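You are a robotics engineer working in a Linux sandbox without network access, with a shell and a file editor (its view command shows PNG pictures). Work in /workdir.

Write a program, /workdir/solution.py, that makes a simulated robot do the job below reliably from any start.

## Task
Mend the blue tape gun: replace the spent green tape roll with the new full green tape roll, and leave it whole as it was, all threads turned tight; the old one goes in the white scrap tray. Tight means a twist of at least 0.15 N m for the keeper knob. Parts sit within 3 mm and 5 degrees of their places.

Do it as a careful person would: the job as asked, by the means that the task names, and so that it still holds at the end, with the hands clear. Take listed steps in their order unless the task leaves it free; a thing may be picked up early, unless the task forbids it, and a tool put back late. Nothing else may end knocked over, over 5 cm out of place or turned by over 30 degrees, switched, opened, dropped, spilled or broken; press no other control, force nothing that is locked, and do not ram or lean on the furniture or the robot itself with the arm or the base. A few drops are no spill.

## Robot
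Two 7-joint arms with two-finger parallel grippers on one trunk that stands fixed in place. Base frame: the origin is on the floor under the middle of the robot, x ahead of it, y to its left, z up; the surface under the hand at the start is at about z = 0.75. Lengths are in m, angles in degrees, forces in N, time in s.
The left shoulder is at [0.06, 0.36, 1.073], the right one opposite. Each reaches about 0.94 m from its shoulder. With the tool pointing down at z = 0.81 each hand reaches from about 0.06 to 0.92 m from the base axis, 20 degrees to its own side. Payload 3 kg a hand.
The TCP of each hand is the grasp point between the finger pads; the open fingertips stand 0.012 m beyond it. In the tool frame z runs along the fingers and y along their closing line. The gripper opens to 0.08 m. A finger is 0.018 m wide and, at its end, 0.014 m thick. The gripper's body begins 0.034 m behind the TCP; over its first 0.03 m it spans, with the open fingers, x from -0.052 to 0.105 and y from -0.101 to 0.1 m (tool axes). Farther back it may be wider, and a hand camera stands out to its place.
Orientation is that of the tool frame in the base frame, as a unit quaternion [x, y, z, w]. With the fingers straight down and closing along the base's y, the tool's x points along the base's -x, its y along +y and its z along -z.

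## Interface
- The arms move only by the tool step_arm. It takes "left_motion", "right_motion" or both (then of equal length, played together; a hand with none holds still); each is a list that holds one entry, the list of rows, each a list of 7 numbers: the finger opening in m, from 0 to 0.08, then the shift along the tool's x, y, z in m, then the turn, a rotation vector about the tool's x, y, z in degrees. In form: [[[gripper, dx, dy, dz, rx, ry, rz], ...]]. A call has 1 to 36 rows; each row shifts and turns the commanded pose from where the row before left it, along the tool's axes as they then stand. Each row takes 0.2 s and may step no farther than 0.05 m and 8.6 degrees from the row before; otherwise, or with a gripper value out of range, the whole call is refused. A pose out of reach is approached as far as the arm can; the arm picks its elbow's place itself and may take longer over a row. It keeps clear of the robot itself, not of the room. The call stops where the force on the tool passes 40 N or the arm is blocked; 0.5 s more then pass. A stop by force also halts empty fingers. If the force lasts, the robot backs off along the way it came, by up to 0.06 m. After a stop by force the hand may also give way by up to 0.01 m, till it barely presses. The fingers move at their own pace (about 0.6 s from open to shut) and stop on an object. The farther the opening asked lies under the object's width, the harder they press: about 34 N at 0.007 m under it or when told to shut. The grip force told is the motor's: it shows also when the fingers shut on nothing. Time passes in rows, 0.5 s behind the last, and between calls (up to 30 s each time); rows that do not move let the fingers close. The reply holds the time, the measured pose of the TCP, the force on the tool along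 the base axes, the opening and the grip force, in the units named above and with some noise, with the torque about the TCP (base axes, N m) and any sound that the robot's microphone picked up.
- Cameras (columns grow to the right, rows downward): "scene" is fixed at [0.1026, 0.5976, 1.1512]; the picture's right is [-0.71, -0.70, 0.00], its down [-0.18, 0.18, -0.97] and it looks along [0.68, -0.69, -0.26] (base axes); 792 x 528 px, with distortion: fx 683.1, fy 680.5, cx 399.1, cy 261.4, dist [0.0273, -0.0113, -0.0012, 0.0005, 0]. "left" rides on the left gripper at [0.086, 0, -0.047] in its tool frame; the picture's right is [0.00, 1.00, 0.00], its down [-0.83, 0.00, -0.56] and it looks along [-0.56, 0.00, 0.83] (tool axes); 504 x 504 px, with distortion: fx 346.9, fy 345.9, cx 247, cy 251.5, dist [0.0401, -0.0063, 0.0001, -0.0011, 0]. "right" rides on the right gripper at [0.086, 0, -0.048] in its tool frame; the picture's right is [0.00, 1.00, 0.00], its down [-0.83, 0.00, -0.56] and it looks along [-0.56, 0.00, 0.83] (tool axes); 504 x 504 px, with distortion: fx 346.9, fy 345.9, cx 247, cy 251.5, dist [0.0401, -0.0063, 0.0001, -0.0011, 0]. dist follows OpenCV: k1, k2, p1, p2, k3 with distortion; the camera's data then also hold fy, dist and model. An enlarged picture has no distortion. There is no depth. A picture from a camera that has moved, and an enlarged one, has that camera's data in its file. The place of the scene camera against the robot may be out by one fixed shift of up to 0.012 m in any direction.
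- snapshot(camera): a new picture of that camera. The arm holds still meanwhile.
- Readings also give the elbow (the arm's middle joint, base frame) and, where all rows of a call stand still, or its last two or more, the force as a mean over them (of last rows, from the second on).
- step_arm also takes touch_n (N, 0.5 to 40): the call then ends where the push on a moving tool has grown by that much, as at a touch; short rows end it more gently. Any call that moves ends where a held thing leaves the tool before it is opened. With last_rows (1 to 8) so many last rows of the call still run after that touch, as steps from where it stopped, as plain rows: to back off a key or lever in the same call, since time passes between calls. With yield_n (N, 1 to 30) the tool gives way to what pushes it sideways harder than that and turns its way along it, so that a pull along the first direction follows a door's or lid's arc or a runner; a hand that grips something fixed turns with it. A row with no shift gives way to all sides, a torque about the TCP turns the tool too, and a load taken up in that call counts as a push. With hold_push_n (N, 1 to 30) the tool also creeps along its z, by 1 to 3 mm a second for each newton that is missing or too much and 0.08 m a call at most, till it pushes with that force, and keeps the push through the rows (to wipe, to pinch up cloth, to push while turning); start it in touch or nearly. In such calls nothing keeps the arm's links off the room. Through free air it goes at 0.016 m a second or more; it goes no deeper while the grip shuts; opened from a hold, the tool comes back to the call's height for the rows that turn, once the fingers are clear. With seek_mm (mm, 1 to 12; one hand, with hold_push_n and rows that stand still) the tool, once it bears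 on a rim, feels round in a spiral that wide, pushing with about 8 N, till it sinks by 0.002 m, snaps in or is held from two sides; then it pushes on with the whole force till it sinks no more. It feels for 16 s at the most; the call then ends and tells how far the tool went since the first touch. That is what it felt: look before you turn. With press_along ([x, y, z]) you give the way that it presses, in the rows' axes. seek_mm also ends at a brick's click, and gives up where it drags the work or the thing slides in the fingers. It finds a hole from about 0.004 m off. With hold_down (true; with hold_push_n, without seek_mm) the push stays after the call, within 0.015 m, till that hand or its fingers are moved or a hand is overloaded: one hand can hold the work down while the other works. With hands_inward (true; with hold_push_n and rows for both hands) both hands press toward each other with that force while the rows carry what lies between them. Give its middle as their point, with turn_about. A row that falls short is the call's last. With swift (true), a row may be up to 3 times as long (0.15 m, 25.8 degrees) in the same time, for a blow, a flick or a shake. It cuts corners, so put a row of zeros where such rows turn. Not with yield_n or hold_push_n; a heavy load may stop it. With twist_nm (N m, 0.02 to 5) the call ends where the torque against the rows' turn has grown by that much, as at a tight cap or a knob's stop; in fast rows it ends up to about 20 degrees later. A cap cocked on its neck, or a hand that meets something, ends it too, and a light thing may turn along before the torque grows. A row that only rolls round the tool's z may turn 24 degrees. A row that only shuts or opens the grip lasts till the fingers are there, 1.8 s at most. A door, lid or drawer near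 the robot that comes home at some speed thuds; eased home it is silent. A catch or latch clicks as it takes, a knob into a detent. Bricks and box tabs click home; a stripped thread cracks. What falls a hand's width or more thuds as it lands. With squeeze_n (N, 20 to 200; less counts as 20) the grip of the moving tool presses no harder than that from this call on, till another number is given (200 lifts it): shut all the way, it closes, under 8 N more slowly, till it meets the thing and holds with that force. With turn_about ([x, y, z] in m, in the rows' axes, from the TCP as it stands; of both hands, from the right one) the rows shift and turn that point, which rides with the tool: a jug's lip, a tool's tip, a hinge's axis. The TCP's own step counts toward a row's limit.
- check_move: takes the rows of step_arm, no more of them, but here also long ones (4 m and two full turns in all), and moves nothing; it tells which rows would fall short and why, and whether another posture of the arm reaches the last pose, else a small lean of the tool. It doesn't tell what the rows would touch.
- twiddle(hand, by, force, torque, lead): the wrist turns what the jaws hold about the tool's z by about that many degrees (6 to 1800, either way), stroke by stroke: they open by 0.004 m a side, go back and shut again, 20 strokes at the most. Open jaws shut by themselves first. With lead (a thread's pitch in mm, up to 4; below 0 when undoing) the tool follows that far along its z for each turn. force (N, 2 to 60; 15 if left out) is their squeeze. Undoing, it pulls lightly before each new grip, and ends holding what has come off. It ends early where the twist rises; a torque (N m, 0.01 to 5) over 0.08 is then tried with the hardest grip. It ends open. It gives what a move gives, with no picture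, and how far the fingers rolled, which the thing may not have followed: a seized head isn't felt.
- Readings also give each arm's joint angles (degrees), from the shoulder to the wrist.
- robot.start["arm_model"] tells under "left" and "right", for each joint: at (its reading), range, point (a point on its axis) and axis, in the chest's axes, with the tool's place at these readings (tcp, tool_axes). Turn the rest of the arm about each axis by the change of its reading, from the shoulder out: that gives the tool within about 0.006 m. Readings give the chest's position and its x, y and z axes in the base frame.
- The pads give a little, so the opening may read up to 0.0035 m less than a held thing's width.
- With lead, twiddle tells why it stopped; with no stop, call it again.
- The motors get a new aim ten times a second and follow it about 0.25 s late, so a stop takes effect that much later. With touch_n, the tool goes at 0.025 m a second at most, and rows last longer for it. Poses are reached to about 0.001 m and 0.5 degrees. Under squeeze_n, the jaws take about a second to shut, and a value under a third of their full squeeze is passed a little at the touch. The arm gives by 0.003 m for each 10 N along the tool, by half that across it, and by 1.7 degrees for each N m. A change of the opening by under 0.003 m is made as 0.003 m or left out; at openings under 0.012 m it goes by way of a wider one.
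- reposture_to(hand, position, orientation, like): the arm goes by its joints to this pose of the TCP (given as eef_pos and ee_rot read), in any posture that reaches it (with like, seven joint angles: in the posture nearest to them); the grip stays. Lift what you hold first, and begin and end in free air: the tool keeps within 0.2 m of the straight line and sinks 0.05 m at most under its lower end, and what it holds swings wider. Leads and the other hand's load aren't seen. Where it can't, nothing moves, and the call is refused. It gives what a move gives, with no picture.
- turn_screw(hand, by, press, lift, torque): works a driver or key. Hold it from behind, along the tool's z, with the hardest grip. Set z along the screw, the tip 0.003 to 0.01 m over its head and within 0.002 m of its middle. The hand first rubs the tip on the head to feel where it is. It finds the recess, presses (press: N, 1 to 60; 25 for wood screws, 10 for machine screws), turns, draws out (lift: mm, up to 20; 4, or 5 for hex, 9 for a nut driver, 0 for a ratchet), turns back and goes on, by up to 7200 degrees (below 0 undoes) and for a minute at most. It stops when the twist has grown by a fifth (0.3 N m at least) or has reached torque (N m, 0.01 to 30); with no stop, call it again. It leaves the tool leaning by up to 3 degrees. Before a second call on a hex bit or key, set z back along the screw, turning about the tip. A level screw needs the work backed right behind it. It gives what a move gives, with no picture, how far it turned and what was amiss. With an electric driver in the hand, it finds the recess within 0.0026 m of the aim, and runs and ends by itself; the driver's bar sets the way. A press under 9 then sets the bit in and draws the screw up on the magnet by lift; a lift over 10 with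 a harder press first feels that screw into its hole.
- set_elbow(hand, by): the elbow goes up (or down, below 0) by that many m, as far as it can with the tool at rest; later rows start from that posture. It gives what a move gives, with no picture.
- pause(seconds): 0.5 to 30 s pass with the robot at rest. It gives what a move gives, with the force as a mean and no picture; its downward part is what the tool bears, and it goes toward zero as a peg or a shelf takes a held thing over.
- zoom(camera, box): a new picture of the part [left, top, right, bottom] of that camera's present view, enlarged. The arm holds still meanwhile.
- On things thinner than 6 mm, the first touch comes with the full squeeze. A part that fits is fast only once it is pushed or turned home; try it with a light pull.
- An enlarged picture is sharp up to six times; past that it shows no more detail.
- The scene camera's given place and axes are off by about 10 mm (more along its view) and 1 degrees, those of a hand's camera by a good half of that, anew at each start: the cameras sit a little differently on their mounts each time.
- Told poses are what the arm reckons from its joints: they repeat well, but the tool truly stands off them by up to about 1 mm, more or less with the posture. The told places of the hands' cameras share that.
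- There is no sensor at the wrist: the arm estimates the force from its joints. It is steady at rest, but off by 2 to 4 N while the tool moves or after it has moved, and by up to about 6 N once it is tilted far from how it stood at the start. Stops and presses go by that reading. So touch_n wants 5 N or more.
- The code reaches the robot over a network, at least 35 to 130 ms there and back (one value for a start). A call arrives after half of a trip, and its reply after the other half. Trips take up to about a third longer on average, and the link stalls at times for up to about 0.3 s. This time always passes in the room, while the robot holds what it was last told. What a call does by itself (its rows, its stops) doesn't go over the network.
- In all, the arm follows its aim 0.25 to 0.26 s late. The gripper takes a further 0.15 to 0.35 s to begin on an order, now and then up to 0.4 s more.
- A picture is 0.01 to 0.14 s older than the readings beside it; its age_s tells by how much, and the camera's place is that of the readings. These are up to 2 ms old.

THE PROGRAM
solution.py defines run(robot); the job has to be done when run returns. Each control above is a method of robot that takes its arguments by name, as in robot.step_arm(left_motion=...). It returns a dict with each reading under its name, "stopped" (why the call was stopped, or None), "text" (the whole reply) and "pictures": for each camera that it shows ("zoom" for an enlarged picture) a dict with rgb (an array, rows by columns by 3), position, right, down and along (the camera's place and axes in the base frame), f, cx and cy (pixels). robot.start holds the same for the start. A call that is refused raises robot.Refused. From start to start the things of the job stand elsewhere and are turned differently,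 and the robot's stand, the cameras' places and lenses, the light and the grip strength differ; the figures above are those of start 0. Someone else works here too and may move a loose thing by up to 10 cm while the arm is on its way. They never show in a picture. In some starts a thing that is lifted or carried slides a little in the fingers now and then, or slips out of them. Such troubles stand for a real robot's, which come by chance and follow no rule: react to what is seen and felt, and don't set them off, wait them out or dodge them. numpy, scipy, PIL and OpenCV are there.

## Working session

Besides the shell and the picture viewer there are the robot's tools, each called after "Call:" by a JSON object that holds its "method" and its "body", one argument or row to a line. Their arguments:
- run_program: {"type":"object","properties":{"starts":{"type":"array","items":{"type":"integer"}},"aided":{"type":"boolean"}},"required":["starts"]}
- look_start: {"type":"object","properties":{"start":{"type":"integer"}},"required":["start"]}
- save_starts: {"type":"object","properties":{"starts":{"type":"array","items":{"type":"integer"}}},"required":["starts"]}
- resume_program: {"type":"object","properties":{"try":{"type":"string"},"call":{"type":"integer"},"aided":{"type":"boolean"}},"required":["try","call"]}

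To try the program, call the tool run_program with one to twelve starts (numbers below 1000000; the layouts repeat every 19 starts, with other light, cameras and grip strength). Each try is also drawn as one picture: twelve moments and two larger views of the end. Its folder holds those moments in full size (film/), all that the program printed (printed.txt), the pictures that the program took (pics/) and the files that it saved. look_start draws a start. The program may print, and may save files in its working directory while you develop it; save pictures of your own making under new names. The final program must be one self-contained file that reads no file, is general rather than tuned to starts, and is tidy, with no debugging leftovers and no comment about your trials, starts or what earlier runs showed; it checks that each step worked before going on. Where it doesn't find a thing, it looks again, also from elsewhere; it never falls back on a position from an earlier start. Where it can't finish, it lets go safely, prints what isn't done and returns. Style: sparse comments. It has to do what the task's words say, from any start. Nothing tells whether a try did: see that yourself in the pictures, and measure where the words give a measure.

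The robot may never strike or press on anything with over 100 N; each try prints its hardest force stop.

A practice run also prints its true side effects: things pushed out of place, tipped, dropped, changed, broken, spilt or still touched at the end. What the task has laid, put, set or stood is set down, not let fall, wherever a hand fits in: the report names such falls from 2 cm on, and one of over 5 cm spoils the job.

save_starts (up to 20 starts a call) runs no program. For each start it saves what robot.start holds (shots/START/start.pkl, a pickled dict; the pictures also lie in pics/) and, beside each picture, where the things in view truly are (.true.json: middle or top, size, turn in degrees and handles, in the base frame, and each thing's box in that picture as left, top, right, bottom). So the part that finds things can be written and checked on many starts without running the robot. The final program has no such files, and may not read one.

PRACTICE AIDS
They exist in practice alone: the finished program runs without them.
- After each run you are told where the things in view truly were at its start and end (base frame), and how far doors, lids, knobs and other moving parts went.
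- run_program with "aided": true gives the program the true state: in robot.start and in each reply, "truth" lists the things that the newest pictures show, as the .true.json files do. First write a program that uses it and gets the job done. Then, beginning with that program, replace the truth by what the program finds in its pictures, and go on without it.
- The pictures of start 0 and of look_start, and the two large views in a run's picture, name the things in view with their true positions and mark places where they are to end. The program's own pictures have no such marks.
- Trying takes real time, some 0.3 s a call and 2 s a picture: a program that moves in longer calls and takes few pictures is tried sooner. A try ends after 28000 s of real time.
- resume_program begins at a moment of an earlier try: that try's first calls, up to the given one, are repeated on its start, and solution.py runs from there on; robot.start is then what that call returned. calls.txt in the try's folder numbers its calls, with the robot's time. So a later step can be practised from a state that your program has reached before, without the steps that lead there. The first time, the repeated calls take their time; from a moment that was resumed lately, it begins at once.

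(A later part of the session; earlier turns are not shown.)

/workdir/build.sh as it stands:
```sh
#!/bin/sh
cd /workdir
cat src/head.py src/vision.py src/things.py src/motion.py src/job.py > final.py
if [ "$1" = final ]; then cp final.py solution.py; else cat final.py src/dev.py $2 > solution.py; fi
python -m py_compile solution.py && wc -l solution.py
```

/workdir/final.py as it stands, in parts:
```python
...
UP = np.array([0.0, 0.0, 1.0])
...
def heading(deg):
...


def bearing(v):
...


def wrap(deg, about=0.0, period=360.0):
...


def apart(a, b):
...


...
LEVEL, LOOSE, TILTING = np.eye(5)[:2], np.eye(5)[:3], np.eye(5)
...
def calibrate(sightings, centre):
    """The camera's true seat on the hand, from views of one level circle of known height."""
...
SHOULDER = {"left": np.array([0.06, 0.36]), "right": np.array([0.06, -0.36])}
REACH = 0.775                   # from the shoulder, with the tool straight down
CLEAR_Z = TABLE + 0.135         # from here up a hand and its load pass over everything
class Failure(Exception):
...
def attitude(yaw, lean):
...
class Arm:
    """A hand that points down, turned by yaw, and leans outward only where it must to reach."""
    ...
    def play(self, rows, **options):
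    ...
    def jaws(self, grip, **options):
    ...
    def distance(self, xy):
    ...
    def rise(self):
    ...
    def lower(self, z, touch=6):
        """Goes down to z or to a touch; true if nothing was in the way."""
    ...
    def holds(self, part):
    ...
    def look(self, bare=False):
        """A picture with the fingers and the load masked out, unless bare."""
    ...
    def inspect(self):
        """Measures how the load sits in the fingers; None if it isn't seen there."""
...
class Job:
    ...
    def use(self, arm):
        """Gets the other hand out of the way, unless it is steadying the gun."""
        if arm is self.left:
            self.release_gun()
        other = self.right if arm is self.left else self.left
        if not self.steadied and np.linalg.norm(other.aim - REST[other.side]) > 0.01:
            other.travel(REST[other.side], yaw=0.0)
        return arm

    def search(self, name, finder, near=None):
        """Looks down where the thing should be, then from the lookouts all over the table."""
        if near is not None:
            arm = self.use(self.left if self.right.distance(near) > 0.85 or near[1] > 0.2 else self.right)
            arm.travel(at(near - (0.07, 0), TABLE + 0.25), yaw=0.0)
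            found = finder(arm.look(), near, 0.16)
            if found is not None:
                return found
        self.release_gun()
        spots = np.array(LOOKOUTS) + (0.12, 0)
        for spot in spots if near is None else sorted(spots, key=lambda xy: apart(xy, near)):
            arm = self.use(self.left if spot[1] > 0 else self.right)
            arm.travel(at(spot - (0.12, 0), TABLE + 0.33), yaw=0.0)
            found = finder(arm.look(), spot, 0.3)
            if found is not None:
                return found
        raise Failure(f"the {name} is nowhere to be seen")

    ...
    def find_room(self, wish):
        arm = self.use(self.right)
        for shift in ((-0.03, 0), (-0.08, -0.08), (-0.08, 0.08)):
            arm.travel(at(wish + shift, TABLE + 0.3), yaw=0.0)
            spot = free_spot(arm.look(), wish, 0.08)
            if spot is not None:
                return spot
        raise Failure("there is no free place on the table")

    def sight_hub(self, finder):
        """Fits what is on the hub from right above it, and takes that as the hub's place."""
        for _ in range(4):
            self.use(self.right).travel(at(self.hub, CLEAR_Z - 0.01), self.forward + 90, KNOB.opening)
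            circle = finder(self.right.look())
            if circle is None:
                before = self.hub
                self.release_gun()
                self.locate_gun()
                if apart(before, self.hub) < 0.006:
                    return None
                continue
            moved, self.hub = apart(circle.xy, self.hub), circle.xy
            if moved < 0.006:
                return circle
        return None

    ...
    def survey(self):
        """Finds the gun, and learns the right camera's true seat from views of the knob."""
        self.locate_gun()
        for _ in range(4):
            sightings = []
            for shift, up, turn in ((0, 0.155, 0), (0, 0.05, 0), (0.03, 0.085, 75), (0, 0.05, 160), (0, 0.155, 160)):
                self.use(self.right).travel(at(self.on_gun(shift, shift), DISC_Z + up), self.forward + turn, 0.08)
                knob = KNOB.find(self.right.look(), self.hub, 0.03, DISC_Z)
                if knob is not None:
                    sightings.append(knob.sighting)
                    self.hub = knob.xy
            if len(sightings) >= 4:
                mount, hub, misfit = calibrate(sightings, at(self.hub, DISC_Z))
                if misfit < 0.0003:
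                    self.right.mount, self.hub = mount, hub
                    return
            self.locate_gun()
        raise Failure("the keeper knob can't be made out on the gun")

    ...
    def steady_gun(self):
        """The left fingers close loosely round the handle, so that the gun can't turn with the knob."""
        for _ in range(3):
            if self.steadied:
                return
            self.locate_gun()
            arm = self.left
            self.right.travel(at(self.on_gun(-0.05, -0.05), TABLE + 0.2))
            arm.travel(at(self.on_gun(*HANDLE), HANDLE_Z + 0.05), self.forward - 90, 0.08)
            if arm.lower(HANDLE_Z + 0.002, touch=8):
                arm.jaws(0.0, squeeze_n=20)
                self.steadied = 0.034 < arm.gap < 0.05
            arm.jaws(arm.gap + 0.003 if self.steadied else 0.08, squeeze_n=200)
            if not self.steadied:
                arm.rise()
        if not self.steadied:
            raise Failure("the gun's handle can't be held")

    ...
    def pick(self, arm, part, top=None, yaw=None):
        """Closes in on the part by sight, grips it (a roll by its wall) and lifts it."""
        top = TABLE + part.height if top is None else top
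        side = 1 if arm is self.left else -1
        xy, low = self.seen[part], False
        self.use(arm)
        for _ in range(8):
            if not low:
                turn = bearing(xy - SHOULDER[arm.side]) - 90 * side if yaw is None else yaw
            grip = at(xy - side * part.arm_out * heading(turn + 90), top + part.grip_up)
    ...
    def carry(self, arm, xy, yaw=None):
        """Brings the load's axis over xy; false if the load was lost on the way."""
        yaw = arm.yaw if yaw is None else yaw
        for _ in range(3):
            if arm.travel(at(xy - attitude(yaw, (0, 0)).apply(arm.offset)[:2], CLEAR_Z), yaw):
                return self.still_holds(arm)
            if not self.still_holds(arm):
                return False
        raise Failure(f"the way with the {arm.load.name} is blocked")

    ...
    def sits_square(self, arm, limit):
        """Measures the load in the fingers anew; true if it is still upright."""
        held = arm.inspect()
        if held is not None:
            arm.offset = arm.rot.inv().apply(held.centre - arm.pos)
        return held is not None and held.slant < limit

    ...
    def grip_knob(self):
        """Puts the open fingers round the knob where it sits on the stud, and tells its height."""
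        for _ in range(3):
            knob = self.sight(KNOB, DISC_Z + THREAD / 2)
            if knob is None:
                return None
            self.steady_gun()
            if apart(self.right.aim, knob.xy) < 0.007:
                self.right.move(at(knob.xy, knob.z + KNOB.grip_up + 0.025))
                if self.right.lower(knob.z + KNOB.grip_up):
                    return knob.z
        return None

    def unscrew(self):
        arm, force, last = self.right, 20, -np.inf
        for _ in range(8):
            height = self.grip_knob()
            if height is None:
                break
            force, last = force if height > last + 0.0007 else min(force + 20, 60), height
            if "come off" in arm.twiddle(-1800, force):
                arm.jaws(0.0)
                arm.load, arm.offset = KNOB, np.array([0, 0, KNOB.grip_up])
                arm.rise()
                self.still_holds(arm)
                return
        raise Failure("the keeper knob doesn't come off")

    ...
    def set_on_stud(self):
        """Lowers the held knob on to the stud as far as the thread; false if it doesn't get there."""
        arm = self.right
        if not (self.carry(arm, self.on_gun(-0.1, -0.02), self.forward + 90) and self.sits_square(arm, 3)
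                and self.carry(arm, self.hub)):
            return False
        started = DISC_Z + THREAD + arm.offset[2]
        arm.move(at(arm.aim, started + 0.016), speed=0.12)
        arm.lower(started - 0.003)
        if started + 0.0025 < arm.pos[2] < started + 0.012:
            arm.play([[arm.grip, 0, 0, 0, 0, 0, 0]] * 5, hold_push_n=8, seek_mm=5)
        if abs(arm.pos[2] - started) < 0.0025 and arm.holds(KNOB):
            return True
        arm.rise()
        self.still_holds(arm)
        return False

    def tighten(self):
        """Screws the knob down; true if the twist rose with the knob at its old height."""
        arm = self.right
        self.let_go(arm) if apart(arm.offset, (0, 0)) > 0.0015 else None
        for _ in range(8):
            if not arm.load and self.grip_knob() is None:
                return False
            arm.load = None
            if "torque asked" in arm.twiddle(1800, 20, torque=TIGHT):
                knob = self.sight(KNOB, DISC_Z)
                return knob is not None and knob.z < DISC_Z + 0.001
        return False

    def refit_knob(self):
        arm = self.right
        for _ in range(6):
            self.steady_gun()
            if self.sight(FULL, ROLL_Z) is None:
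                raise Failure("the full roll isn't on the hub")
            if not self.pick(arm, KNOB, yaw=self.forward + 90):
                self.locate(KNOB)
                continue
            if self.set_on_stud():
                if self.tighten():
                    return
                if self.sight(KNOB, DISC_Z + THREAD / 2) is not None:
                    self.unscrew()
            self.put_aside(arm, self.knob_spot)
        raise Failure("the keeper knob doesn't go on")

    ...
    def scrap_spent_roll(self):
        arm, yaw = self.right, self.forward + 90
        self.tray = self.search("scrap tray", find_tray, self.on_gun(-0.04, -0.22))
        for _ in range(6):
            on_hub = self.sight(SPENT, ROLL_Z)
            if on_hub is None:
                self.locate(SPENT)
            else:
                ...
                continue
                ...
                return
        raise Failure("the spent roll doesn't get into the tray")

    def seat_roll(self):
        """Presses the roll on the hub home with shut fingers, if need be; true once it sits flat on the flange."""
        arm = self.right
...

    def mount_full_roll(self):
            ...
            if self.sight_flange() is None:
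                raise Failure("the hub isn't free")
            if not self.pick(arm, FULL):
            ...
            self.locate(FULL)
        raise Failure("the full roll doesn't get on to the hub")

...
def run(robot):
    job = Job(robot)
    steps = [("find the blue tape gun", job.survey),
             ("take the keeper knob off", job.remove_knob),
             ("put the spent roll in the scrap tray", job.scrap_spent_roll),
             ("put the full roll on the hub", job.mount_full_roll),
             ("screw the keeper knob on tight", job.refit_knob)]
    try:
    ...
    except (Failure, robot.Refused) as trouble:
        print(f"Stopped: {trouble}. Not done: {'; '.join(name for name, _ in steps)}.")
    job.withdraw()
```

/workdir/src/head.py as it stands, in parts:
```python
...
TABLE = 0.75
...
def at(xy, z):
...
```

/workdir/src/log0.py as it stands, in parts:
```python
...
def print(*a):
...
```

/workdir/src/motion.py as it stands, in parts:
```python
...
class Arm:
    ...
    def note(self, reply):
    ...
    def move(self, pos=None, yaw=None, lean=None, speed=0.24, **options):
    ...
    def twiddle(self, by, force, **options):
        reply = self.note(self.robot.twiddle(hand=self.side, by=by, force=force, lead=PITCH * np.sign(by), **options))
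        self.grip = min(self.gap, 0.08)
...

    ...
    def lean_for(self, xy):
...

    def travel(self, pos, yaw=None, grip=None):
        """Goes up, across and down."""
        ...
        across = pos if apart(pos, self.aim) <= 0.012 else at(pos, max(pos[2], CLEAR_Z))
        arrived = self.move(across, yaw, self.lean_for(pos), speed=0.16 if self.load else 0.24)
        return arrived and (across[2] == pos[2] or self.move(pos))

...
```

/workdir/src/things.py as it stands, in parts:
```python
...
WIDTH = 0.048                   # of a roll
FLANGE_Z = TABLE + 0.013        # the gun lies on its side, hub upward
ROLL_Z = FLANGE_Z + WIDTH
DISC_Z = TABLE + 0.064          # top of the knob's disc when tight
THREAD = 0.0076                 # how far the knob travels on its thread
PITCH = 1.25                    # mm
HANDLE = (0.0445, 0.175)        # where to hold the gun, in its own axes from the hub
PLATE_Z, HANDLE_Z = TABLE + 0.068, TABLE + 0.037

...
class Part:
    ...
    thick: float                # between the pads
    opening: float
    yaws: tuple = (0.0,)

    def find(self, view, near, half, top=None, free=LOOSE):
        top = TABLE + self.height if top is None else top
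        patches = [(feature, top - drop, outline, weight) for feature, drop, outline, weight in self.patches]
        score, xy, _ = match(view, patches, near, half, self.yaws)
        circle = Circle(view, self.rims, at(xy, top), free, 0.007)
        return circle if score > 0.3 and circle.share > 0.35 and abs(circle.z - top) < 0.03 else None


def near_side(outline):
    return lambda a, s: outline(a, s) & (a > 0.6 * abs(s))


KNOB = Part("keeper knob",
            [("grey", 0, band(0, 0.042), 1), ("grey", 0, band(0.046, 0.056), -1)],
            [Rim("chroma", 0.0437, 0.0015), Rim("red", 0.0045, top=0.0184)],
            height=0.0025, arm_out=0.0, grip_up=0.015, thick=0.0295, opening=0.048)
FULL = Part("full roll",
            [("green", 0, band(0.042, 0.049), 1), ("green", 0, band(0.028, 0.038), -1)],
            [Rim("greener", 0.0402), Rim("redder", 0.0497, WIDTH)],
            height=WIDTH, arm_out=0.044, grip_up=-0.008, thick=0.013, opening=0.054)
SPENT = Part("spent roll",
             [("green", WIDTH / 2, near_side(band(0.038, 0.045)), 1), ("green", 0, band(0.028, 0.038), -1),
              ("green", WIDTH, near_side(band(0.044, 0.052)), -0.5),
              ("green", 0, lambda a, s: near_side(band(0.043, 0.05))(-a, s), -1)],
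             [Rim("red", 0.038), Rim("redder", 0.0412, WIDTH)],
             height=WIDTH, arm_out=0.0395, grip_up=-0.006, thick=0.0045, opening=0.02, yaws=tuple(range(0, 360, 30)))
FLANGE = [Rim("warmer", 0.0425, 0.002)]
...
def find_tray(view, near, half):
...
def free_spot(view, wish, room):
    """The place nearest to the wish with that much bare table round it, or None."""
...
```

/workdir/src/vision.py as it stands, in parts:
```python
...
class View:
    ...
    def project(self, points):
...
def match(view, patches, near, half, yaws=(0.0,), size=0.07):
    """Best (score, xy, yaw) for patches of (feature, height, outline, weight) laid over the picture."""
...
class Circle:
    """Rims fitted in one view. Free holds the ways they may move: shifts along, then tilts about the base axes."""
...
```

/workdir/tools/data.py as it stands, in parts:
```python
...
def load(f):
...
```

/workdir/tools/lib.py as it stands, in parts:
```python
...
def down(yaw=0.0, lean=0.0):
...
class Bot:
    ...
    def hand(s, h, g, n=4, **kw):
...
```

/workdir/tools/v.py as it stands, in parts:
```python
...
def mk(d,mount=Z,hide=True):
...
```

```bash
cd /workdir && ls runs/009_start20 | grep -v "^d[0-9]"; grep -il "slip\|slid" runs/*/*.txt | head; grep -h "sits_square \(True\|False\)" runs/009*/log.txt; python - <<'E'
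import json,glob
d=json.load(open('/workdir/runs/009_start20/d164_right.json'))
for k,t in d['truth'].items(): print(t)
E
```

```text
calls.txt
film
film.png
log.txt
pics
printed.txt
solution.py
       sits_square True [ 0.0005 -0.0392 -0.0062]
       sits_square True [ 0.0013 -0.0436 -0.0074]
       sits_square True [0.0006 0.0006 0.0156]
       sits_square True [ 0.0002 -0.0384 -0.0053]
       sits_square True [ 0.0006 -0.0428 -0.0058]
       sits_square True [0.0011 0.0008 0.0159]
       sits_square True [ 0.0018 -0.0402 -0.0062]
{'name': 'blue tape gun', 'centre': [0.79, -0.086, 0.792], 'size': [0.275, 0.162, 0.084], 'yaw': -85.0, 'tilt': 0, 'foot_top_z': [0.75, 0.834]}
{'name': 'full green tape roll', 'centre': [0.758, -0.156, 0.787], 'size': [0.101, 0.101, 0.048], 'yaw': -118.0, 'tilt': 0, 'foot_top_z': [0.763, 0.812]}
{'name': 'keeper knob', 'centre': [0.759, -0.156, 0.822], 'size': [0.088, 0.088, 0.021], 'yaw': 159.0, 'tilt': 0, 'foot_top_z': [0.811, 0.832]}
{'name': 'spent green tape roll', 'centre': [0.721, -0.321, 0.778], 'size': [0.083, 0.083, 0.048], 'yaw': -87.0, 'tilt': 0, 'foot_top_z': [0.754, 0.802]}
{'name': 'empty tape core', 'centre': [0.688, 0.39, 0.774], 'size': [0.083, 0.083, 0.048], 'yaw': -50.0, 'tilt': 0, 'foot_top_z': [0.75, 0.798]}
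{'name': 'ball of used tape', 'centre': [0.652, 0.285, 0.762], 'size': [0.034, 0.028, 0.024], 'yaw': -90.0, 'tilt': 0, 'foot_top_z': [0.75, 0.774]}
{'name': 'white scrap tray', 'centre': [0.714, -0.323, 0.767], 'size': [0.15, 0.14, 0.035], 'yaw': -98.0, 'tilt': 0, 'foot_top_z': [0.75, 0.785]}
{'name': 'half used brown tape roll', 'centre': [0.697, 0.645, 0.774], 'size': [0.099, 0.099, 0.048], 'yaw': -90.0, 'tilt': 0, 'foot_top_z': [0.75, 0.798]}
{'name': 'marker pen', 'centre': [0.665, 0.02, 0.759], 'size': [0.135, 0.02, 0.018], 'yaw': -86.0, 'tilt': 0, 'foot_top_z': [0.75, 0.768]}
{'name': 'tape', 'centre': [1.017, -0.234, 0.774], 'moves': 'turns', 'axis': [0.0, 0.0, -1.0], 'pivot': [1.022, -0.231, 0.774], 'now': 0.0, 'shut_open': [0.0, 75.0]}
{'name': 'tape gun brake nut', 'centre': [1.057, -0.119, 0.801], 'handles': [[1.057, -0.119, 0.803]], 'moves': 'turns', 'axis': [0.0, 0.0, -1.0], 'pivot': [1.057, -0.119, 0.798], 'now': 0.0, 'shut_open': [0.0, 180.0]}
{'name': 'nearly used up tape roll', 'centre': [1.057, -0.119, 0.782], 'size': [0.088, 0.088, 0.048], 'yaw': -90.0, 'tilt': 0, 'foot_top_z': [0.757, 0.806]}
{'name': 'tape gun hub', 'centre': [1.057, -0.119, 0.775], 'moves': 'turns', 'axis': [0.0, 0.0, 1.0], 'pivot': [1.057, -0.119, 0.75], 'now': -0.0, 'shut_open': [0.0, 360.0]}
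{'name': 'tape gun', 'centre': [1.031, -0.021, 0.78], 'size': [0.225, 0.13, 0.06], 'yaw': -48.0, 'tilt': 0, 'foot_top_z': [0.75, 0.811], 'handles': [[0.991, 0.02, 0.78]]}
{'name': 'spare tape roll', 'centre': [1.038, -0.274, 0.774], 'size': [0.091, 0.091, 0.048], 'yaw': -90.0, 'tilt': 0, 'foot_top_z': [0.75, 0.798]}
{'name': 'tape gun guide', 'centre': [1.098, -0.024, 0.782], 'handles': [[1.097, -0.016, 0.802]], 'moves': 'turns', 'axis': [0.0, 0.0, 1.0], 'pivot': [1.078, -0.024, 0.78], 'now': -0.0, 'shut_open': [0.0, 45.0]}
{'name': 'tape gun roller', 'centre': [1.12, -0.04, 0.781], 'moves': 'turns', 'axis': [0.0, 0.0, 1.0], 'pivot': [1.12, -0.04, 0.78], 'now': -0.0, 'shut_open': [0.0, 360.0]}
```

```bash
cd /workdir && python - <<'E'
s=open('src/things.py').read()
s=s.replace('''    opening: float
    yaws: tuple = (0.0,)

    def find(self, view, near, half, top=None, free=LOOSE):
        top = TABLE + self.height if top is None else top
        patches = [(feature, top - drop, outline, weight) for feature, drop, outline, weight in self.patches]
        score, xy, _ = match(view, patches, near, half, self.yaws)
        circle = Circle(view, self.rims, at(xy, top), free, 0.007)
        return circle if score > 0.3 and circle.share > 0.35 and abs(circle.z - top) < 0.03 else None
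''','''    opening: float
    share: float = 0.35         # of its rims that must show
    yaws: tuple = (0.0,)

    def guess(self, view, near, half, top):
        patches = [(feature, top - drop, outline, weight) for feature, drop, outline, weight in self.patches]
        return match(view, patches, near, half, self.yaws)[:2]

    def fit(self, view, xy, top, free=LOOSE):
        circle = Circle(view, self.rims, at(xy, top), free, 0.007)
        return circle if circle.share > self.share and abs(circle.z - top) < 0.03 else None

    def find(self, view, near, half, top, free=LOOSE):
        score, xy = self.guess(view, near, half, top)
        return self.fit(view, xy, top, free) if score > 0.3 else None

    def spot(self, view, near, half):
        """A rough place from afar, on the table or else up on the gun."""
        for top in (TABLE + self.height, ROLL_Z + self.height):
            score, xy = self.guess(view, near, half, top)
            if score > 0.8 or score > 0.45 and self.fit(view, xy, top) is not None:
                return at(xy, top)
        return None
''').replace("thick=0.0295, opening=0.048)","thick=0.0295, opening=0.048, share=0.55)")
open('src/things.py','w').write(s)
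s=open('src/motion.py').read()
s=s.replace('''    def travel(self, pos, yaw=None, grip=None):''','''    def travel(self, pos, yaw=None, grip=None, lean=None):''')
s=s.replace('''        arrived = self.move(across, yaw, self.lean_for(pos), speed=0.16 if self.load else 0.24)''','''        arrived = self.move(across, yaw, self.lean_for(pos) if lean is None else lean, 0.16 if self.load else 0.24)''')
s=s.replace("lead=PITCH * np.sign(by), **options))","lead=lead, **options))").replace("        reply = self.note(self.robot.twiddle(","        lead = PITCH if by > 0 else -PITCH\n        reply = self.note(self.robot.twiddle(")
open('src/motion.py','w').write(s)
E
cat > tools/ev_spot.py <<'E'
exec(open('/workdir/tools/v.py').read())
np.set_printoptions(precision=0)
fs=sorted(glob.glob('/workdir/runs/'+sys.argv[1]+'/d*.png'))
for f in fs:
    d=load(f)
    if not isinstance(d['extra'],dict) or 'where' not in d['extra'] or d['pos'][2]<0.98: continue
    m=np.array(d['extra']['mount']); v=mk(d,m)
    near=d['pos'][:2]+[0.1,0]
    out=[]
    for P,k in ((KNOB,K_),(FULL,N_),(SPENT,O_)):
        t=d['truth'].get(k)
        r=P.spot(v,near,0.3)
        if r is None:
            uv=v.project(np.array(t['centre'])) if t else [-1,-1]
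            vis=all(60<u<444 for u in uv)
            out.append('MISS %.2f z%.2f'%(P.guess(v,near,0.3,TABLE+P.height)[0],t['centre'][2]) if vis else '-')
        else: out.append(f"{(r[:2]-t['centre'][:2])*1e3 if t else '??'} z{r[2]:.2f}/{t and t['centre'][2]} s{P.guess(v,near,0.3,r[2])[0]:.2f}")
    print(f[18:-4],'|'.join(o.ljust(34) for o in out))
E
python tools/ev_spot.py '009_*'
```

```text
start19/d003_right [-4. -7.] z0.81/0.822 s0.76       |-                                 |[ 6. -7.] z0.80/0.787 s0.99       
start19/d017_right MISS 0.49 z0.82                   |-                                 |[12.  1.] z0.80/0.787 s0.97       
start19/d019_right [ 0. -1.] z0.81/0.822 s0.87       |-                                 |[ 2. -3.] z0.80/0.787 s0.88       
start19/d050_right -                                 |-                                 |-                                 
start19/d072_right -                                 |-                                 |[7. 1.] z0.80/0.778 s0.88         
start19/d073_right -                                 |-                                 |[7. 1.] z0.80/0.778 s0.87         
start19/d078_right [1. 0.] z0.75/0.76 s0.99          |MISS 0.19 z0.77                   |-                                 
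start19/d081_left -                                 |[-5.  1.] z0.80/0.774 s0.99       |[148. 597.] z0.86/0.778 s0.80     
start19/d120_right [237.  23.] z0.75/0.76 s0.72      |[ 8. -2.] z0.80/0.787 s0.93       |[ 30. 199.] z0.80/0.778 s0.70     
start20/d003_right MISS 0.56 z0.82                   |-                                 |[ 8. -3.] z0.80/0.787 s0.99       
start20/d017_right MISS 0.50 z0.82                   |-                                 |[11.  1.] z0.80/0.787 s0.97       
start20/d019_right [-2. -1.] z0.81/0.822 s0.88       |-                                 |[ 2. -1.] z0.80/0.787 s0.85       
start20/d050_right -                                 |-                                 |-                                 
start20/d072_right -                                 |-                                 |[6. 0.] z0.80/0.778 s0.82         
start20/d073_right -                                 |-                                 |[6. 0.] z0.80/0.778 s0.82         
start20/d078_right [-3.  2.] z0.75/0.76 s0.99        |-                                 |[3. 4.] z0.80/0.778 s0.89         
start20/d081_left -                                 |[-10.  -4.] z0.80/0.774 s0.97     |[121. 563.] z0.86/0.778 s0.82     
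start20/d083_left -                                 |[-9. -5.] z0.80/0.774 s0.97       |-                                 
start20/d122_right -                                 |[ 7. -3.] z0.80/0.787 s0.92       |[ 33. 172.] z0.80/0.778 s0.71     
start25/d003_right [8. 2.] z0.81/0.822 s0.90         |-                                 |[14. -2.] z0.80/0.787 s0.94       
start25/d017_right MISS 0.53 z0.82                   |-                                 |[14. -4.] z0.80/0.787 s0.97       
start25/d019_right [-1. -3.] z0.81/0.822 s0.84       |-                                 |[ 3. -3.] z0.80/0.787 s0.88       
start28/d003_right MISS 0.59 z0.82                   |-                                 |[ 6. -1.] z0.80/0.787 s0.99       
start28/d017_right MISS 0.54 z0.82                   |-                                 |[10.  1.] z0.80/0.787 s0.97       
start28/d019_right [-1. -1.] z0.81/0.822 s0.88       |-                                 |[ 1. -1.] z0.80/0.787 s0.87       
start28/d050_right -                                 |-                                 |-                                 
start28/d072_right -                                 |-                                 |[4. 1.] z0.80/0.778 s0.85         
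start28/d073_right -                                 |-                                 |[4. 1.] z0.80/0.778 s0.86         
start28/d078_right [0. 3.] z0.75/0.76 s1.00          |MISS 0.19 z0.77                   |-                                 
start28/d081_left -                                 |[-8.  2.] z0.80/0.774 s0.96       |-                                 
start28/d083_left -                                 |[-8. -4.] z0.80/0.774 s0.98       |-                                 
start28/d085_left -                                 |[-6. -3.] z0.80/0.774 s0.96       |-                                 
start28/d088_right [-0.  0.] z0.75/0.76 s1.00        |-                                 |-                                 
start28/d090_right -                                 |-                                 |[3. 1.] z0.80/0.778 s0.68         
start28/d093_left -                                 |MISS 0.13 z0.77                   |-                                 
start28/d095_left [173. 516.] z0.75/0.76 s0.85      |-                                 |-                                 
start28/d098_right [-2.  3.] z0.75/0.76 s1.00        |MISS 0.15 z0.77                   |MISS 0.13 z0.78                   
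start28/d100_right [-0.  1.] z0.75/0.76 s1.00        |-                                 |[3. 1.] z0.80/0.778 s0.93         
```

```bash
cd /workdir && python - <<'E'
s=open('src/things.py').read()
a=s.index("    def guess("); b=s.index("def near_side")
s=s[:a]+'''    def guess(self, view, near, half, top):
        patches = [(feature, top - drop, outline, weight) for feature, drop, outline, weight in self.patches]
        return match(view, patches, near, half, self.yaws)[:2]

    def fit(self, view, xy, top, free=LOOSE, tilt=(0, 0)):
        circle = Circle(view, self.rims, at(xy, top), free, 0.007, tilt)
        return circle if circle.share > self.share and abs(circle.z - top) < 0.03 else None

    def find(self, view, near, half, top, free=LOOSE):
        score, xy = self.guess(view, near, half, top)
        return self.fit(view, xy, top, free) if score > 0.3 else None

    def find_askew(self, view, near, half, top):
        """As find, but the part may also lean on something."""
        score, xy = self.guess(view, near, half, top)
        if score < 0.3:
            return None
        level = self.fit(view, xy, top)
        if level is not None and level.share > self.share + 0.15:
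            return level
        fits = [self.fit(view, xy, top, TILTING, 9 * heading(way)) for way in range(0, 360, 60)]
        leaning = max(filter(None, fits), key=lambda fit: fit.share, default=None)
        return leaning if leaning and (level is None or leaning.share > level.share + 0.15) else level

    def spot(self, view, near, half):
        """A rough place on the table, from afar."""
        score, xy = self.guess(view, near, half, TABLE + self.height)
        return xy if score > 0.9 or score > 0.45 and self.fit(view, xy, TABLE + self.height) else None


'''+s[b:]
open('src/things.py','w').write(s)
E
cat > src/job.py <<'E'

# ---------------------------------------------------------------- the job

TIGHT = 0.3                     # N m
REST = {"left": at((0.48, 0.38), TABLE + 0.3), "right": at((0.42, -0.46), TABLE + 0.3)}
LOOKOUTS = [(0.54, -0.14), (0.54, 0.28), (0.5, -0.4), (0.32, -0.15), (0.32, 0.2), (0.7, -0.2), (0.7, 0.3), (0.5, 0.55)]
# Views for calibration: shift along the tool's y, height over the knob, turn against the gun.
SURVEY = [(0, 0.155, 0), (0.075, 0.13, 0), (-0.075, 0.13, 0), (0, 0.05, 0), (0, 0.085, 80), (0, 0.05, 160), (0, 0.155, 160)]


class Job:
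    def __init__(self, robot):
        self.left, self.right = Arm(robot, "left"), Arm(robot, "right")
        self.hub, self.forward = None, None
        self.seen = {}          # where parts were last seen or put
        self.knob_spot = None
        self.steadied = False

    # ---- getting about and finding things

    def use(self, arm):
        """Gets the other hand out of the way, unless it is steadying the gun."""
        if arm is self.left:
            self.release_gun()
        other = self.right if arm is self.left else self.left
        if not self.steadied and np.linalg.norm(other.aim - REST[other.side]) > 0.01:
            other.travel(REST[other.side], yaw=0.0)
        return arm

    def search(self, name, finder, near=None):
        """Looks down where the thing should be, then from the lookouts all over the table."""
        if near is not None:
            arm = self.use(self.left if self.right.distance(near) > 0.85 or near[1] > 0.2 else self.right)
            arm.travel(at(near - (0.07, 0), TABLE + 0.25), yaw=0.0)
            found = finder(arm.look(), near, 0.16)
            if found is not None:
                return found
        self.release_gun()
        spots = np.array(LOOKOUTS) + (0.12, 0)
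        for spot in spots if near is None else sorted(spots, key=lambda xy: apart(xy, near)):
            arm = self.use(self.left if spot[1] > 0 else self.right)
            arm.travel(at(spot - (0.12, 0), TABLE + 0.33), yaw=0.0)
            found = finder(arm.look(), spot, 0.3)
            if found is not None:
                return found
        raise Failure(f"the {name} is nowhere to be seen")

    def locate(self, part):
        self.seen[part] = self.search(part.name, part.spot, self.seen[part])

    def locate_gun(self):
        near = None if self.hub is None else self.on_gun(0.03, 0.03)
        self.hub, self.forward = self.search("blue tape gun", find_gun, near)

    def on_gun(self, ahead, along):
        return self.hub + ahead * heading(self.forward) + along * heading(self.forward + 90)

    def find_room(self, wish):
        arm = self.use(self.right)
        for shift in ((-0.03, 0), (-0.08, -0.08), (-0.08, 0.08)):
            arm.travel(at(wish + shift, TABLE + 0.3), yaw=0.0)
            spot = free_spot(arm.look(), wish, 0.08)
            if spot is not None:
                return spot
        raise Failure("there is no free place on the table")

    def sight_hub(self, finder):
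        """Fits what is on the hub from right above it, and takes that as the hub's place."""
        for _ in range(4):
            self.use(self.right).travel(at(self.hub, CLEAR_Z - 0.01), self.forward + 90, KNOB.opening)
            circle = finder(self.right.look())
            if circle is None:
                before = self.hub
                self.release_gun()
                self.locate_gun()
                if apart(before, self.hub) < 0.006:
                    return None
                continue
            moved, self.hub = apart(circle.xy, self.hub), circle.xy
            if moved < 0.006:
                return circle
        return None

    def sight(self, part, top, free=LOOSE):
        return self.sight_hub(lambda view: part.find(view, self.hub, 0.02, top, free))

    def sight_flange(self):
        def finder(view):
            circle = Circle(view, FLANGE, at(self.hub, FLANGE_Z), LEVEL, 0.008)
            return circle if circle.share > 0.4 else None
        return self.sight_hub(finder)

    def survey(self):
        """Finds the gun, and learns the right camera's true seat from views of the knob."""
        for _ in range(4):
            self.locate_gun()
            sightings = []
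            for shift, up, turn in SURVEY:
                yaw = self.forward + turn
                self.use(self.right).travel(at(self.hub + shift * heading(yaw + 90), DISC_Z + up), yaw, 0.08)
                knob = KNOB.find(self.right.look(), self.hub, 0.03, DISC_Z)
                if knob is not None:
                    sightings.append(knob.sighting)
                    self.hub = knob.xy
            if len(sightings) >= len(SURVEY) - 2:
                mount, hub, misfit = calibrate(sightings, at(self.hub, DISC_Z))
                if misfit < 0.0004:
                    self.right.mount, self.hub = mount, hub
                    return
        raise Failure("the keeper knob can't be made out on the gun")

    # ---- steadying the gun

    def steady_gun(self):
        """The left fingers close loosely round the handle, so that the gun can't turn with the knob."""
        arm = self.left
        for _ in range(3):
            if self.steadied:
                return
            self.locate_gun()
            self.right.travel(at(self.on_gun(-0.05, -0.05), TABLE + 0.2))
            # The wrist leans away from the hub to leave room for the right hand.
            spot, away = self.on_gun(*HANDLE), heading(self.forward + 180)
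            lean = arm.lean_for(spot) + max(0, 11 - arm.lean_for(spot) @ away) * away
            arm.travel(at(spot, HANDLE_Z + 0.05), self.forward - 90, 0.08, lean)
            if arm.lower(HANDLE_Z + 0.002, touch=8):
                arm.jaws(0.0, squeeze_n=20)
                self.steadied = 0.034 < arm.gap < 0.05
            arm.jaws(arm.gap + 0.003 if self.steadied else 0.08, squeeze_n=200)
            if not self.steadied:
                arm.rise()
        if not self.steadied:
            raise Failure("the gun's handle can't be held")

    def release_gun(self):
        if self.steadied:
            self.steadied = False
            self.left.jaws(0.08)
            self.left.travel(REST["left"], yaw=0.0)

    # ---- picking up and putting down

    def pick(self, arm, part, xy, top=None, yaw=None):
        """Closes in on the part by sight, grips it (a roll by its wall) and lifts it."""
        top = TABLE + part.height if top is None else top
        side, low = 1 if arm is self.left else -1, False
        self.use(arm)
        for _ in range(8):
            if not low:
                turn = bearing(xy - SHOULDER[arm.side]) - 90 * side if yaw is None else yaw
            outward = -side * part.arm_out * heading(turn + 90)
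            arm.travel(at(xy + outward, top + part.grip_up + (0.04 if low else 0.11)), turn, part.opening)
            found = part.find_askew(arm.look(), xy, 0.02 if low else 0.12, top)
            if found is None:
                if not low:
                    return False
                low = False
                continue
            moved, xy = apart(found.xy, xy), found.xy
            self.seen[part] = xy
            if arm.mount.any() and abs(found.z - top) > 0.004:
                top = max(found.z, TABLE + part.height)
            if low and moved < 0.003:
                break
            low = not low or moved < 0.01
        else:
            return False
        if arm.move(at(xy + outward, arm.aim[2])) and arm.lower(top + part.grip_up):
            arm.jaws(0.0)
            if arm.holds(part):
                arm.load, arm.offset = part, np.array([0, side * part.arm_out, part.grip_up])
                arm.rise()
                return self.still_holds(arm)
            arm.jaws(part.opening)
        arm.rise()
        return False

    def still_holds(self, arm):
        if arm.load and not arm.holds(arm.load):
            self.let_go(arm)
        return arm.load is not None

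    def let_go(self, arm):
        self.seen[arm.load] = (arm.pos + arm.rot.apply(arm.offset))[:2]
        arm.jaws(arm.load.thick + 0.016)
        arm.load = None
        arm.rise()

    def carry(self, arm, xy, yaw=None):
        """Brings the load's axis over xy; false if the load was lost on the way."""
        yaw = arm.yaw if yaw is None else yaw
        for _ in range(3):
            if not self.still_holds(arm):
                return False
            if arm.travel(at(xy - attitude(yaw, (0, 0)).apply(arm.offset)[:2], CLEAR_Z), yaw):
                return self.still_holds(arm)
        raise Failure(f"the way with the {arm.load.name} is blocked")

    def set_down(self, arm, floor=TABLE):
        """Lowers the load and lets go once it stands; false if it is lost or something is in the way."""
        standing = floor + arm.load.height + arm.offset[2]
        arm.move(at(arm.aim, standing + 0.03), speed=0.12)
        for touch in (5, 8, 8):
            if not self.still_holds(arm):
                return False
            arm.lower(standing - 0.012, touch)
            if arm.pos[2] < standing + 0.004:
                break
        if arm.pos[2] > standing + 0.018:
            arm.rise()
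            return False
        self.let_go(arm)
        return True

    def put_aside(self, arm, spot, yaw=None):
        """True once the load is set down there or near by; false if it was lost."""
        for shift in ((0, 0), (-0.06, 0), (-0.06, 0.08)):
            if not self.carry(arm, spot + shift, yaw):
                return False
            if self.set_down(arm):
                return True
        raise Failure("there is no room to put a part down")

    def sits_square(self, arm, limit=3):
        """Measures the load in the fingers anew; true if it is still upright."""
        held = arm.inspect()
        if held is not None:
            arm.offset = arm.rot.inv().apply(held.centre - arm.pos)
        return held is not None and held.slant < limit

    # ---- the knob

    def grip_knob(self):
        """Puts the open fingers round the knob where it sits on the stud, and tells its height."""
        for _ in range(3):
            knob = self.sight(KNOB, DISC_Z + THREAD / 2)
            if knob is None:
                return None
            self.steady_gun()
            if apart(self.right.aim, knob.xy) < 0.007:
                self.right.move(at(knob.xy, knob.z + KNOB.grip_up + 0.025))
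                if self.right.lower(knob.z + KNOB.grip_up):
                    return knob.z
        return None

    def unscrew(self):
        arm, force, last = self.right, 20, -np.inf
        for _ in range(8):
            height = self.grip_knob()
            if height is None:
                break
            force, last = force if height > last + 0.0007 else min(force + 20, 60), height
            if "come off" in arm.twiddle(-1800, force):
                arm.jaws(0.0)
                arm.load, arm.offset = KNOB, np.array([0, 0, KNOB.grip_up])
                arm.rise()
                return
        raise Failure("the keeper knob doesn't come off")

    def pick_knob(self):
        """Takes the loose knob from the table, or from the top of the gun if it has fallen there."""
        arm, yaw = self.right, self.forward + 90
        for _ in range(4):
            if self.pick(arm, KNOB, self.seen[KNOB], yaw=yaw) or self.pick(arm, KNOB, self.hub, DISC_Z + THREAD, yaw):
                return
            self.locate(KNOB)
        raise Failure("the keeper knob can't be picked up")

    def remove_knob(self):
        self.knob_spot = self.find_room(self.on_gun(-0.21, -0.04))
        self.steady_gun()
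        self.unscrew()
        for _ in range(4):
            if self.put_aside(self.right, self.knob_spot, self.forward + 90):
                return
            self.pick_knob()
        raise Failure("the keeper knob keeps slipping")

    def set_on_stud(self):
        """Lowers the held knob on to the stud as far as the thread; false if it doesn't get there."""
        arm = self.right
        if not (self.carry(arm, self.on_gun(-0.1, -0.02), self.forward + 90) and self.sits_square(arm)
                and self.carry(arm, self.hub)):
            return False
        started = DISC_Z + THREAD + arm.offset[2]
        arm.move(at(arm.aim, started + 0.016), speed=0.12)
        arm.lower(started - 0.003)
        if started + 0.0025 < arm.pos[2] < started + 0.012:
            arm.play([[arm.grip, 0, 0, 0, 0, 0, 0]] * 5, hold_push_n=8, seek_mm=5)
        if abs(arm.pos[2] - started) < 0.0025 and arm.holds(KNOB):
            return True
        arm.rise()
        return False

    def tighten(self):
        """Screws the knob down; true if the twist rose with the knob at its old height."""
        arm = self.right
        if apart(arm.offset, (0, 0)) > 0.0015:
            self.let_go(arm)
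        for _ in range(8):
            if not arm.load and self.grip_knob() is None:
                return False
            arm.load = None
            if "torque asked" in arm.twiddle(1800, 20, torque=TIGHT):
                self.hub = arm.pos[:2]
                knob = self.sight(KNOB, DISC_Z)
                return knob is not None and knob.z < DISC_Z + 0.0015
        return False

    def refit_knob(self):
        arm = self.right
        for _ in range(5):
            self.steady_gun()
            if self.sight(FULL, ROLL_Z) is None:
                raise Failure("the full roll isn't on the hub")
            self.pick_knob()
            if self.set_on_stud():
                if self.tighten():
                    return
                if self.sight(KNOB, DISC_Z + THREAD / 2) is not None:
                    self.unscrew()
            if not self.put_aside(arm, self.knob_spot):
                self.pick_knob()
                self.put_aside(arm, self.knob_spot)
        raise Failure("the keeper knob doesn't go on")

    # ---- the rolls

    def scrap_spent_roll(self):
        arm, yaw = self.right, self.forward + 90
        tray = self.search("scrap tray", find_tray, self.on_gun(-0.04, -0.22))
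        self.seen[SPENT] = self.hub
        for _ in range(6):
            if self.sight(SPENT, ROLL_Z) is not None:
                self.pick(arm, SPENT, self.hub, ROLL_Z, yaw)
            else:
                self.locate(SPENT)
                self.pick(arm, SPENT, self.seen[SPENT], yaw=yaw)
            if not arm.load:
                continue
            for _ in range(3):
                if not self.carry(arm, tray + 0.03 * heading(yaw)):
                    break
                before, now = tray, find_tray(arm.look(), tray, 0.12)
                tray = before if now is None else now
                self.sits_square(arm)
                if apart(before, tray) < 0.02 and self.carry(arm, tray + 0.008 * heading(yaw - 90)):
                    if self.set_down(arm, TRAY_Z):
                        break
            self.put_aside(arm, self.on_gun(-0.21, 0.11))
            tray = self.search("scrap tray", find_tray, tray)
            roll = SPENT.find(arm.look(), tray, 0.05, TRAY_Z + WIDTH)
            if roll is not None and apart(roll.xy, tray) < 0.04:
                return
        raise Failure("the spent roll doesn't get into the tray")

    def seat_roll(self):
        """Presses the roll on the hub home with shut fingers, if need be; true once it sits flat on the flange."""
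        arm = self.right
        for _ in range(4):
            roll = self.sight(FULL, ROLL_Z, TILTING)
            if roll is None:
                return False
            if roll.z < ROLL_Z + 0.0015 and roll.slant < 2:
                return True
            high = bearing(-roll.tilt.apply(UP)[:2]) if roll.slant > 1 else self.forward + 180
            arm.travel(at(roll.xy + 0.045 * heading(high), roll.z + 0.035), wrap(high, self.forward + 90, 180), 0.0)
            arm.lower(ROLL_Z + 0.008, touch=20)
            arm.rise()
        return False

    def slide_on_hub(self):
        """Lowers the held roll over the hub and lets go; false if it doesn't get down."""
        arm = self.right
        if not (self.carry(arm, self.hub, self.forward + 90) and self.sits_square(arm) and self.carry(arm, self.hub)):
            return False
        seated = ROLL_Z + arm.offset[2]
        arm.move(at(arm.aim, seated + WIDTH + 0.004), speed=0.06)
        arm.lower(seated - 0.004, touch=15)
        if seated - 0.0035 < arm.pos[2] < seated + 0.015:
            self.let_go(arm)
            return True
        arm.rise()
        return False

    def mount_full_roll(self):
        arm = self.right
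        self.release_gun()
        handover = self.find_room(self.on_gun(-0.21, 0.11))
        self.seen[FULL] = self.on_gun(0.08, 0.38)
        self.locate(FULL)
        for _ in range(10):
            if arm.distance(self.seen[FULL]) > REACH:
                if not (self.pick(self.left, FULL, self.seen[FULL]) and self.put_aside(self.left, handover)):
                    self.locate(FULL)
                continue
            if self.sight_flange() is None:
                raise Failure("the hub isn't free")
            if self.pick(arm, FULL, self.seen[FULL]):
                self.slide_on_hub()
                if not self.put_aside(arm, handover) and self.seat_roll():
                    return
            self.locate(FULL)
        raise Failure("the full roll doesn't get on to the hub")

    def withdraw(self):
        for arm in (self.right, self.left):
            if arm.load:
                try:
                    self.put_aside(arm, self.on_gun(-0.21, 0.11))
                except Failure:
                    arm.lower(TABLE + 0.01)
                    self.let_go(arm)
        self.right.travel(REST["right"], yaw=0.0)
        self.release_gun()
        self.left.travel(REST["left"], yaw=0.0)


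def run(robot):
    job = Job(robot)
    steps = [("find the blue tape gun", job.survey),
             ("take the keeper knob off", job.remove_knob),
             ("put the spent roll in the scrap tray", job.scrap_spent_roll),
             ("put the full roll on the hub", job.mount_full_roll),
             ("screw the keeper knob on tight", job.refit_knob)]
    try:
        while steps:
            steps[0][1]()
            steps.pop(0)
    except (Failure, robot.Refused) as trouble:
        print(f"Stopped: {trouble}. Not done: {'; '.join(name for name, _ in steps)}.")
    job.withdraw()
E
python - <<'E'
s=open('/workdir/src/things.py').read()
s=s.replace("HANDLE = (0.0445, 0.175) ","HANDLE = (0.0445, 0.178) ").replace("PLATE_Z, HANDLE_Z = TABLE + 0.068, TABLE + 0.037","PLATE_Z, HANDLE_Z, TRAY_Z = TABLE + 0.068, TABLE + 0.037, TABLE + 0.004")
open('/workdir/src/things.py','w').write(s)
E
./build.sh && python -m pyflakes final.py 2>&1 | head
```

```text
954 solution.py
python3.13: No module named pyflakes
```

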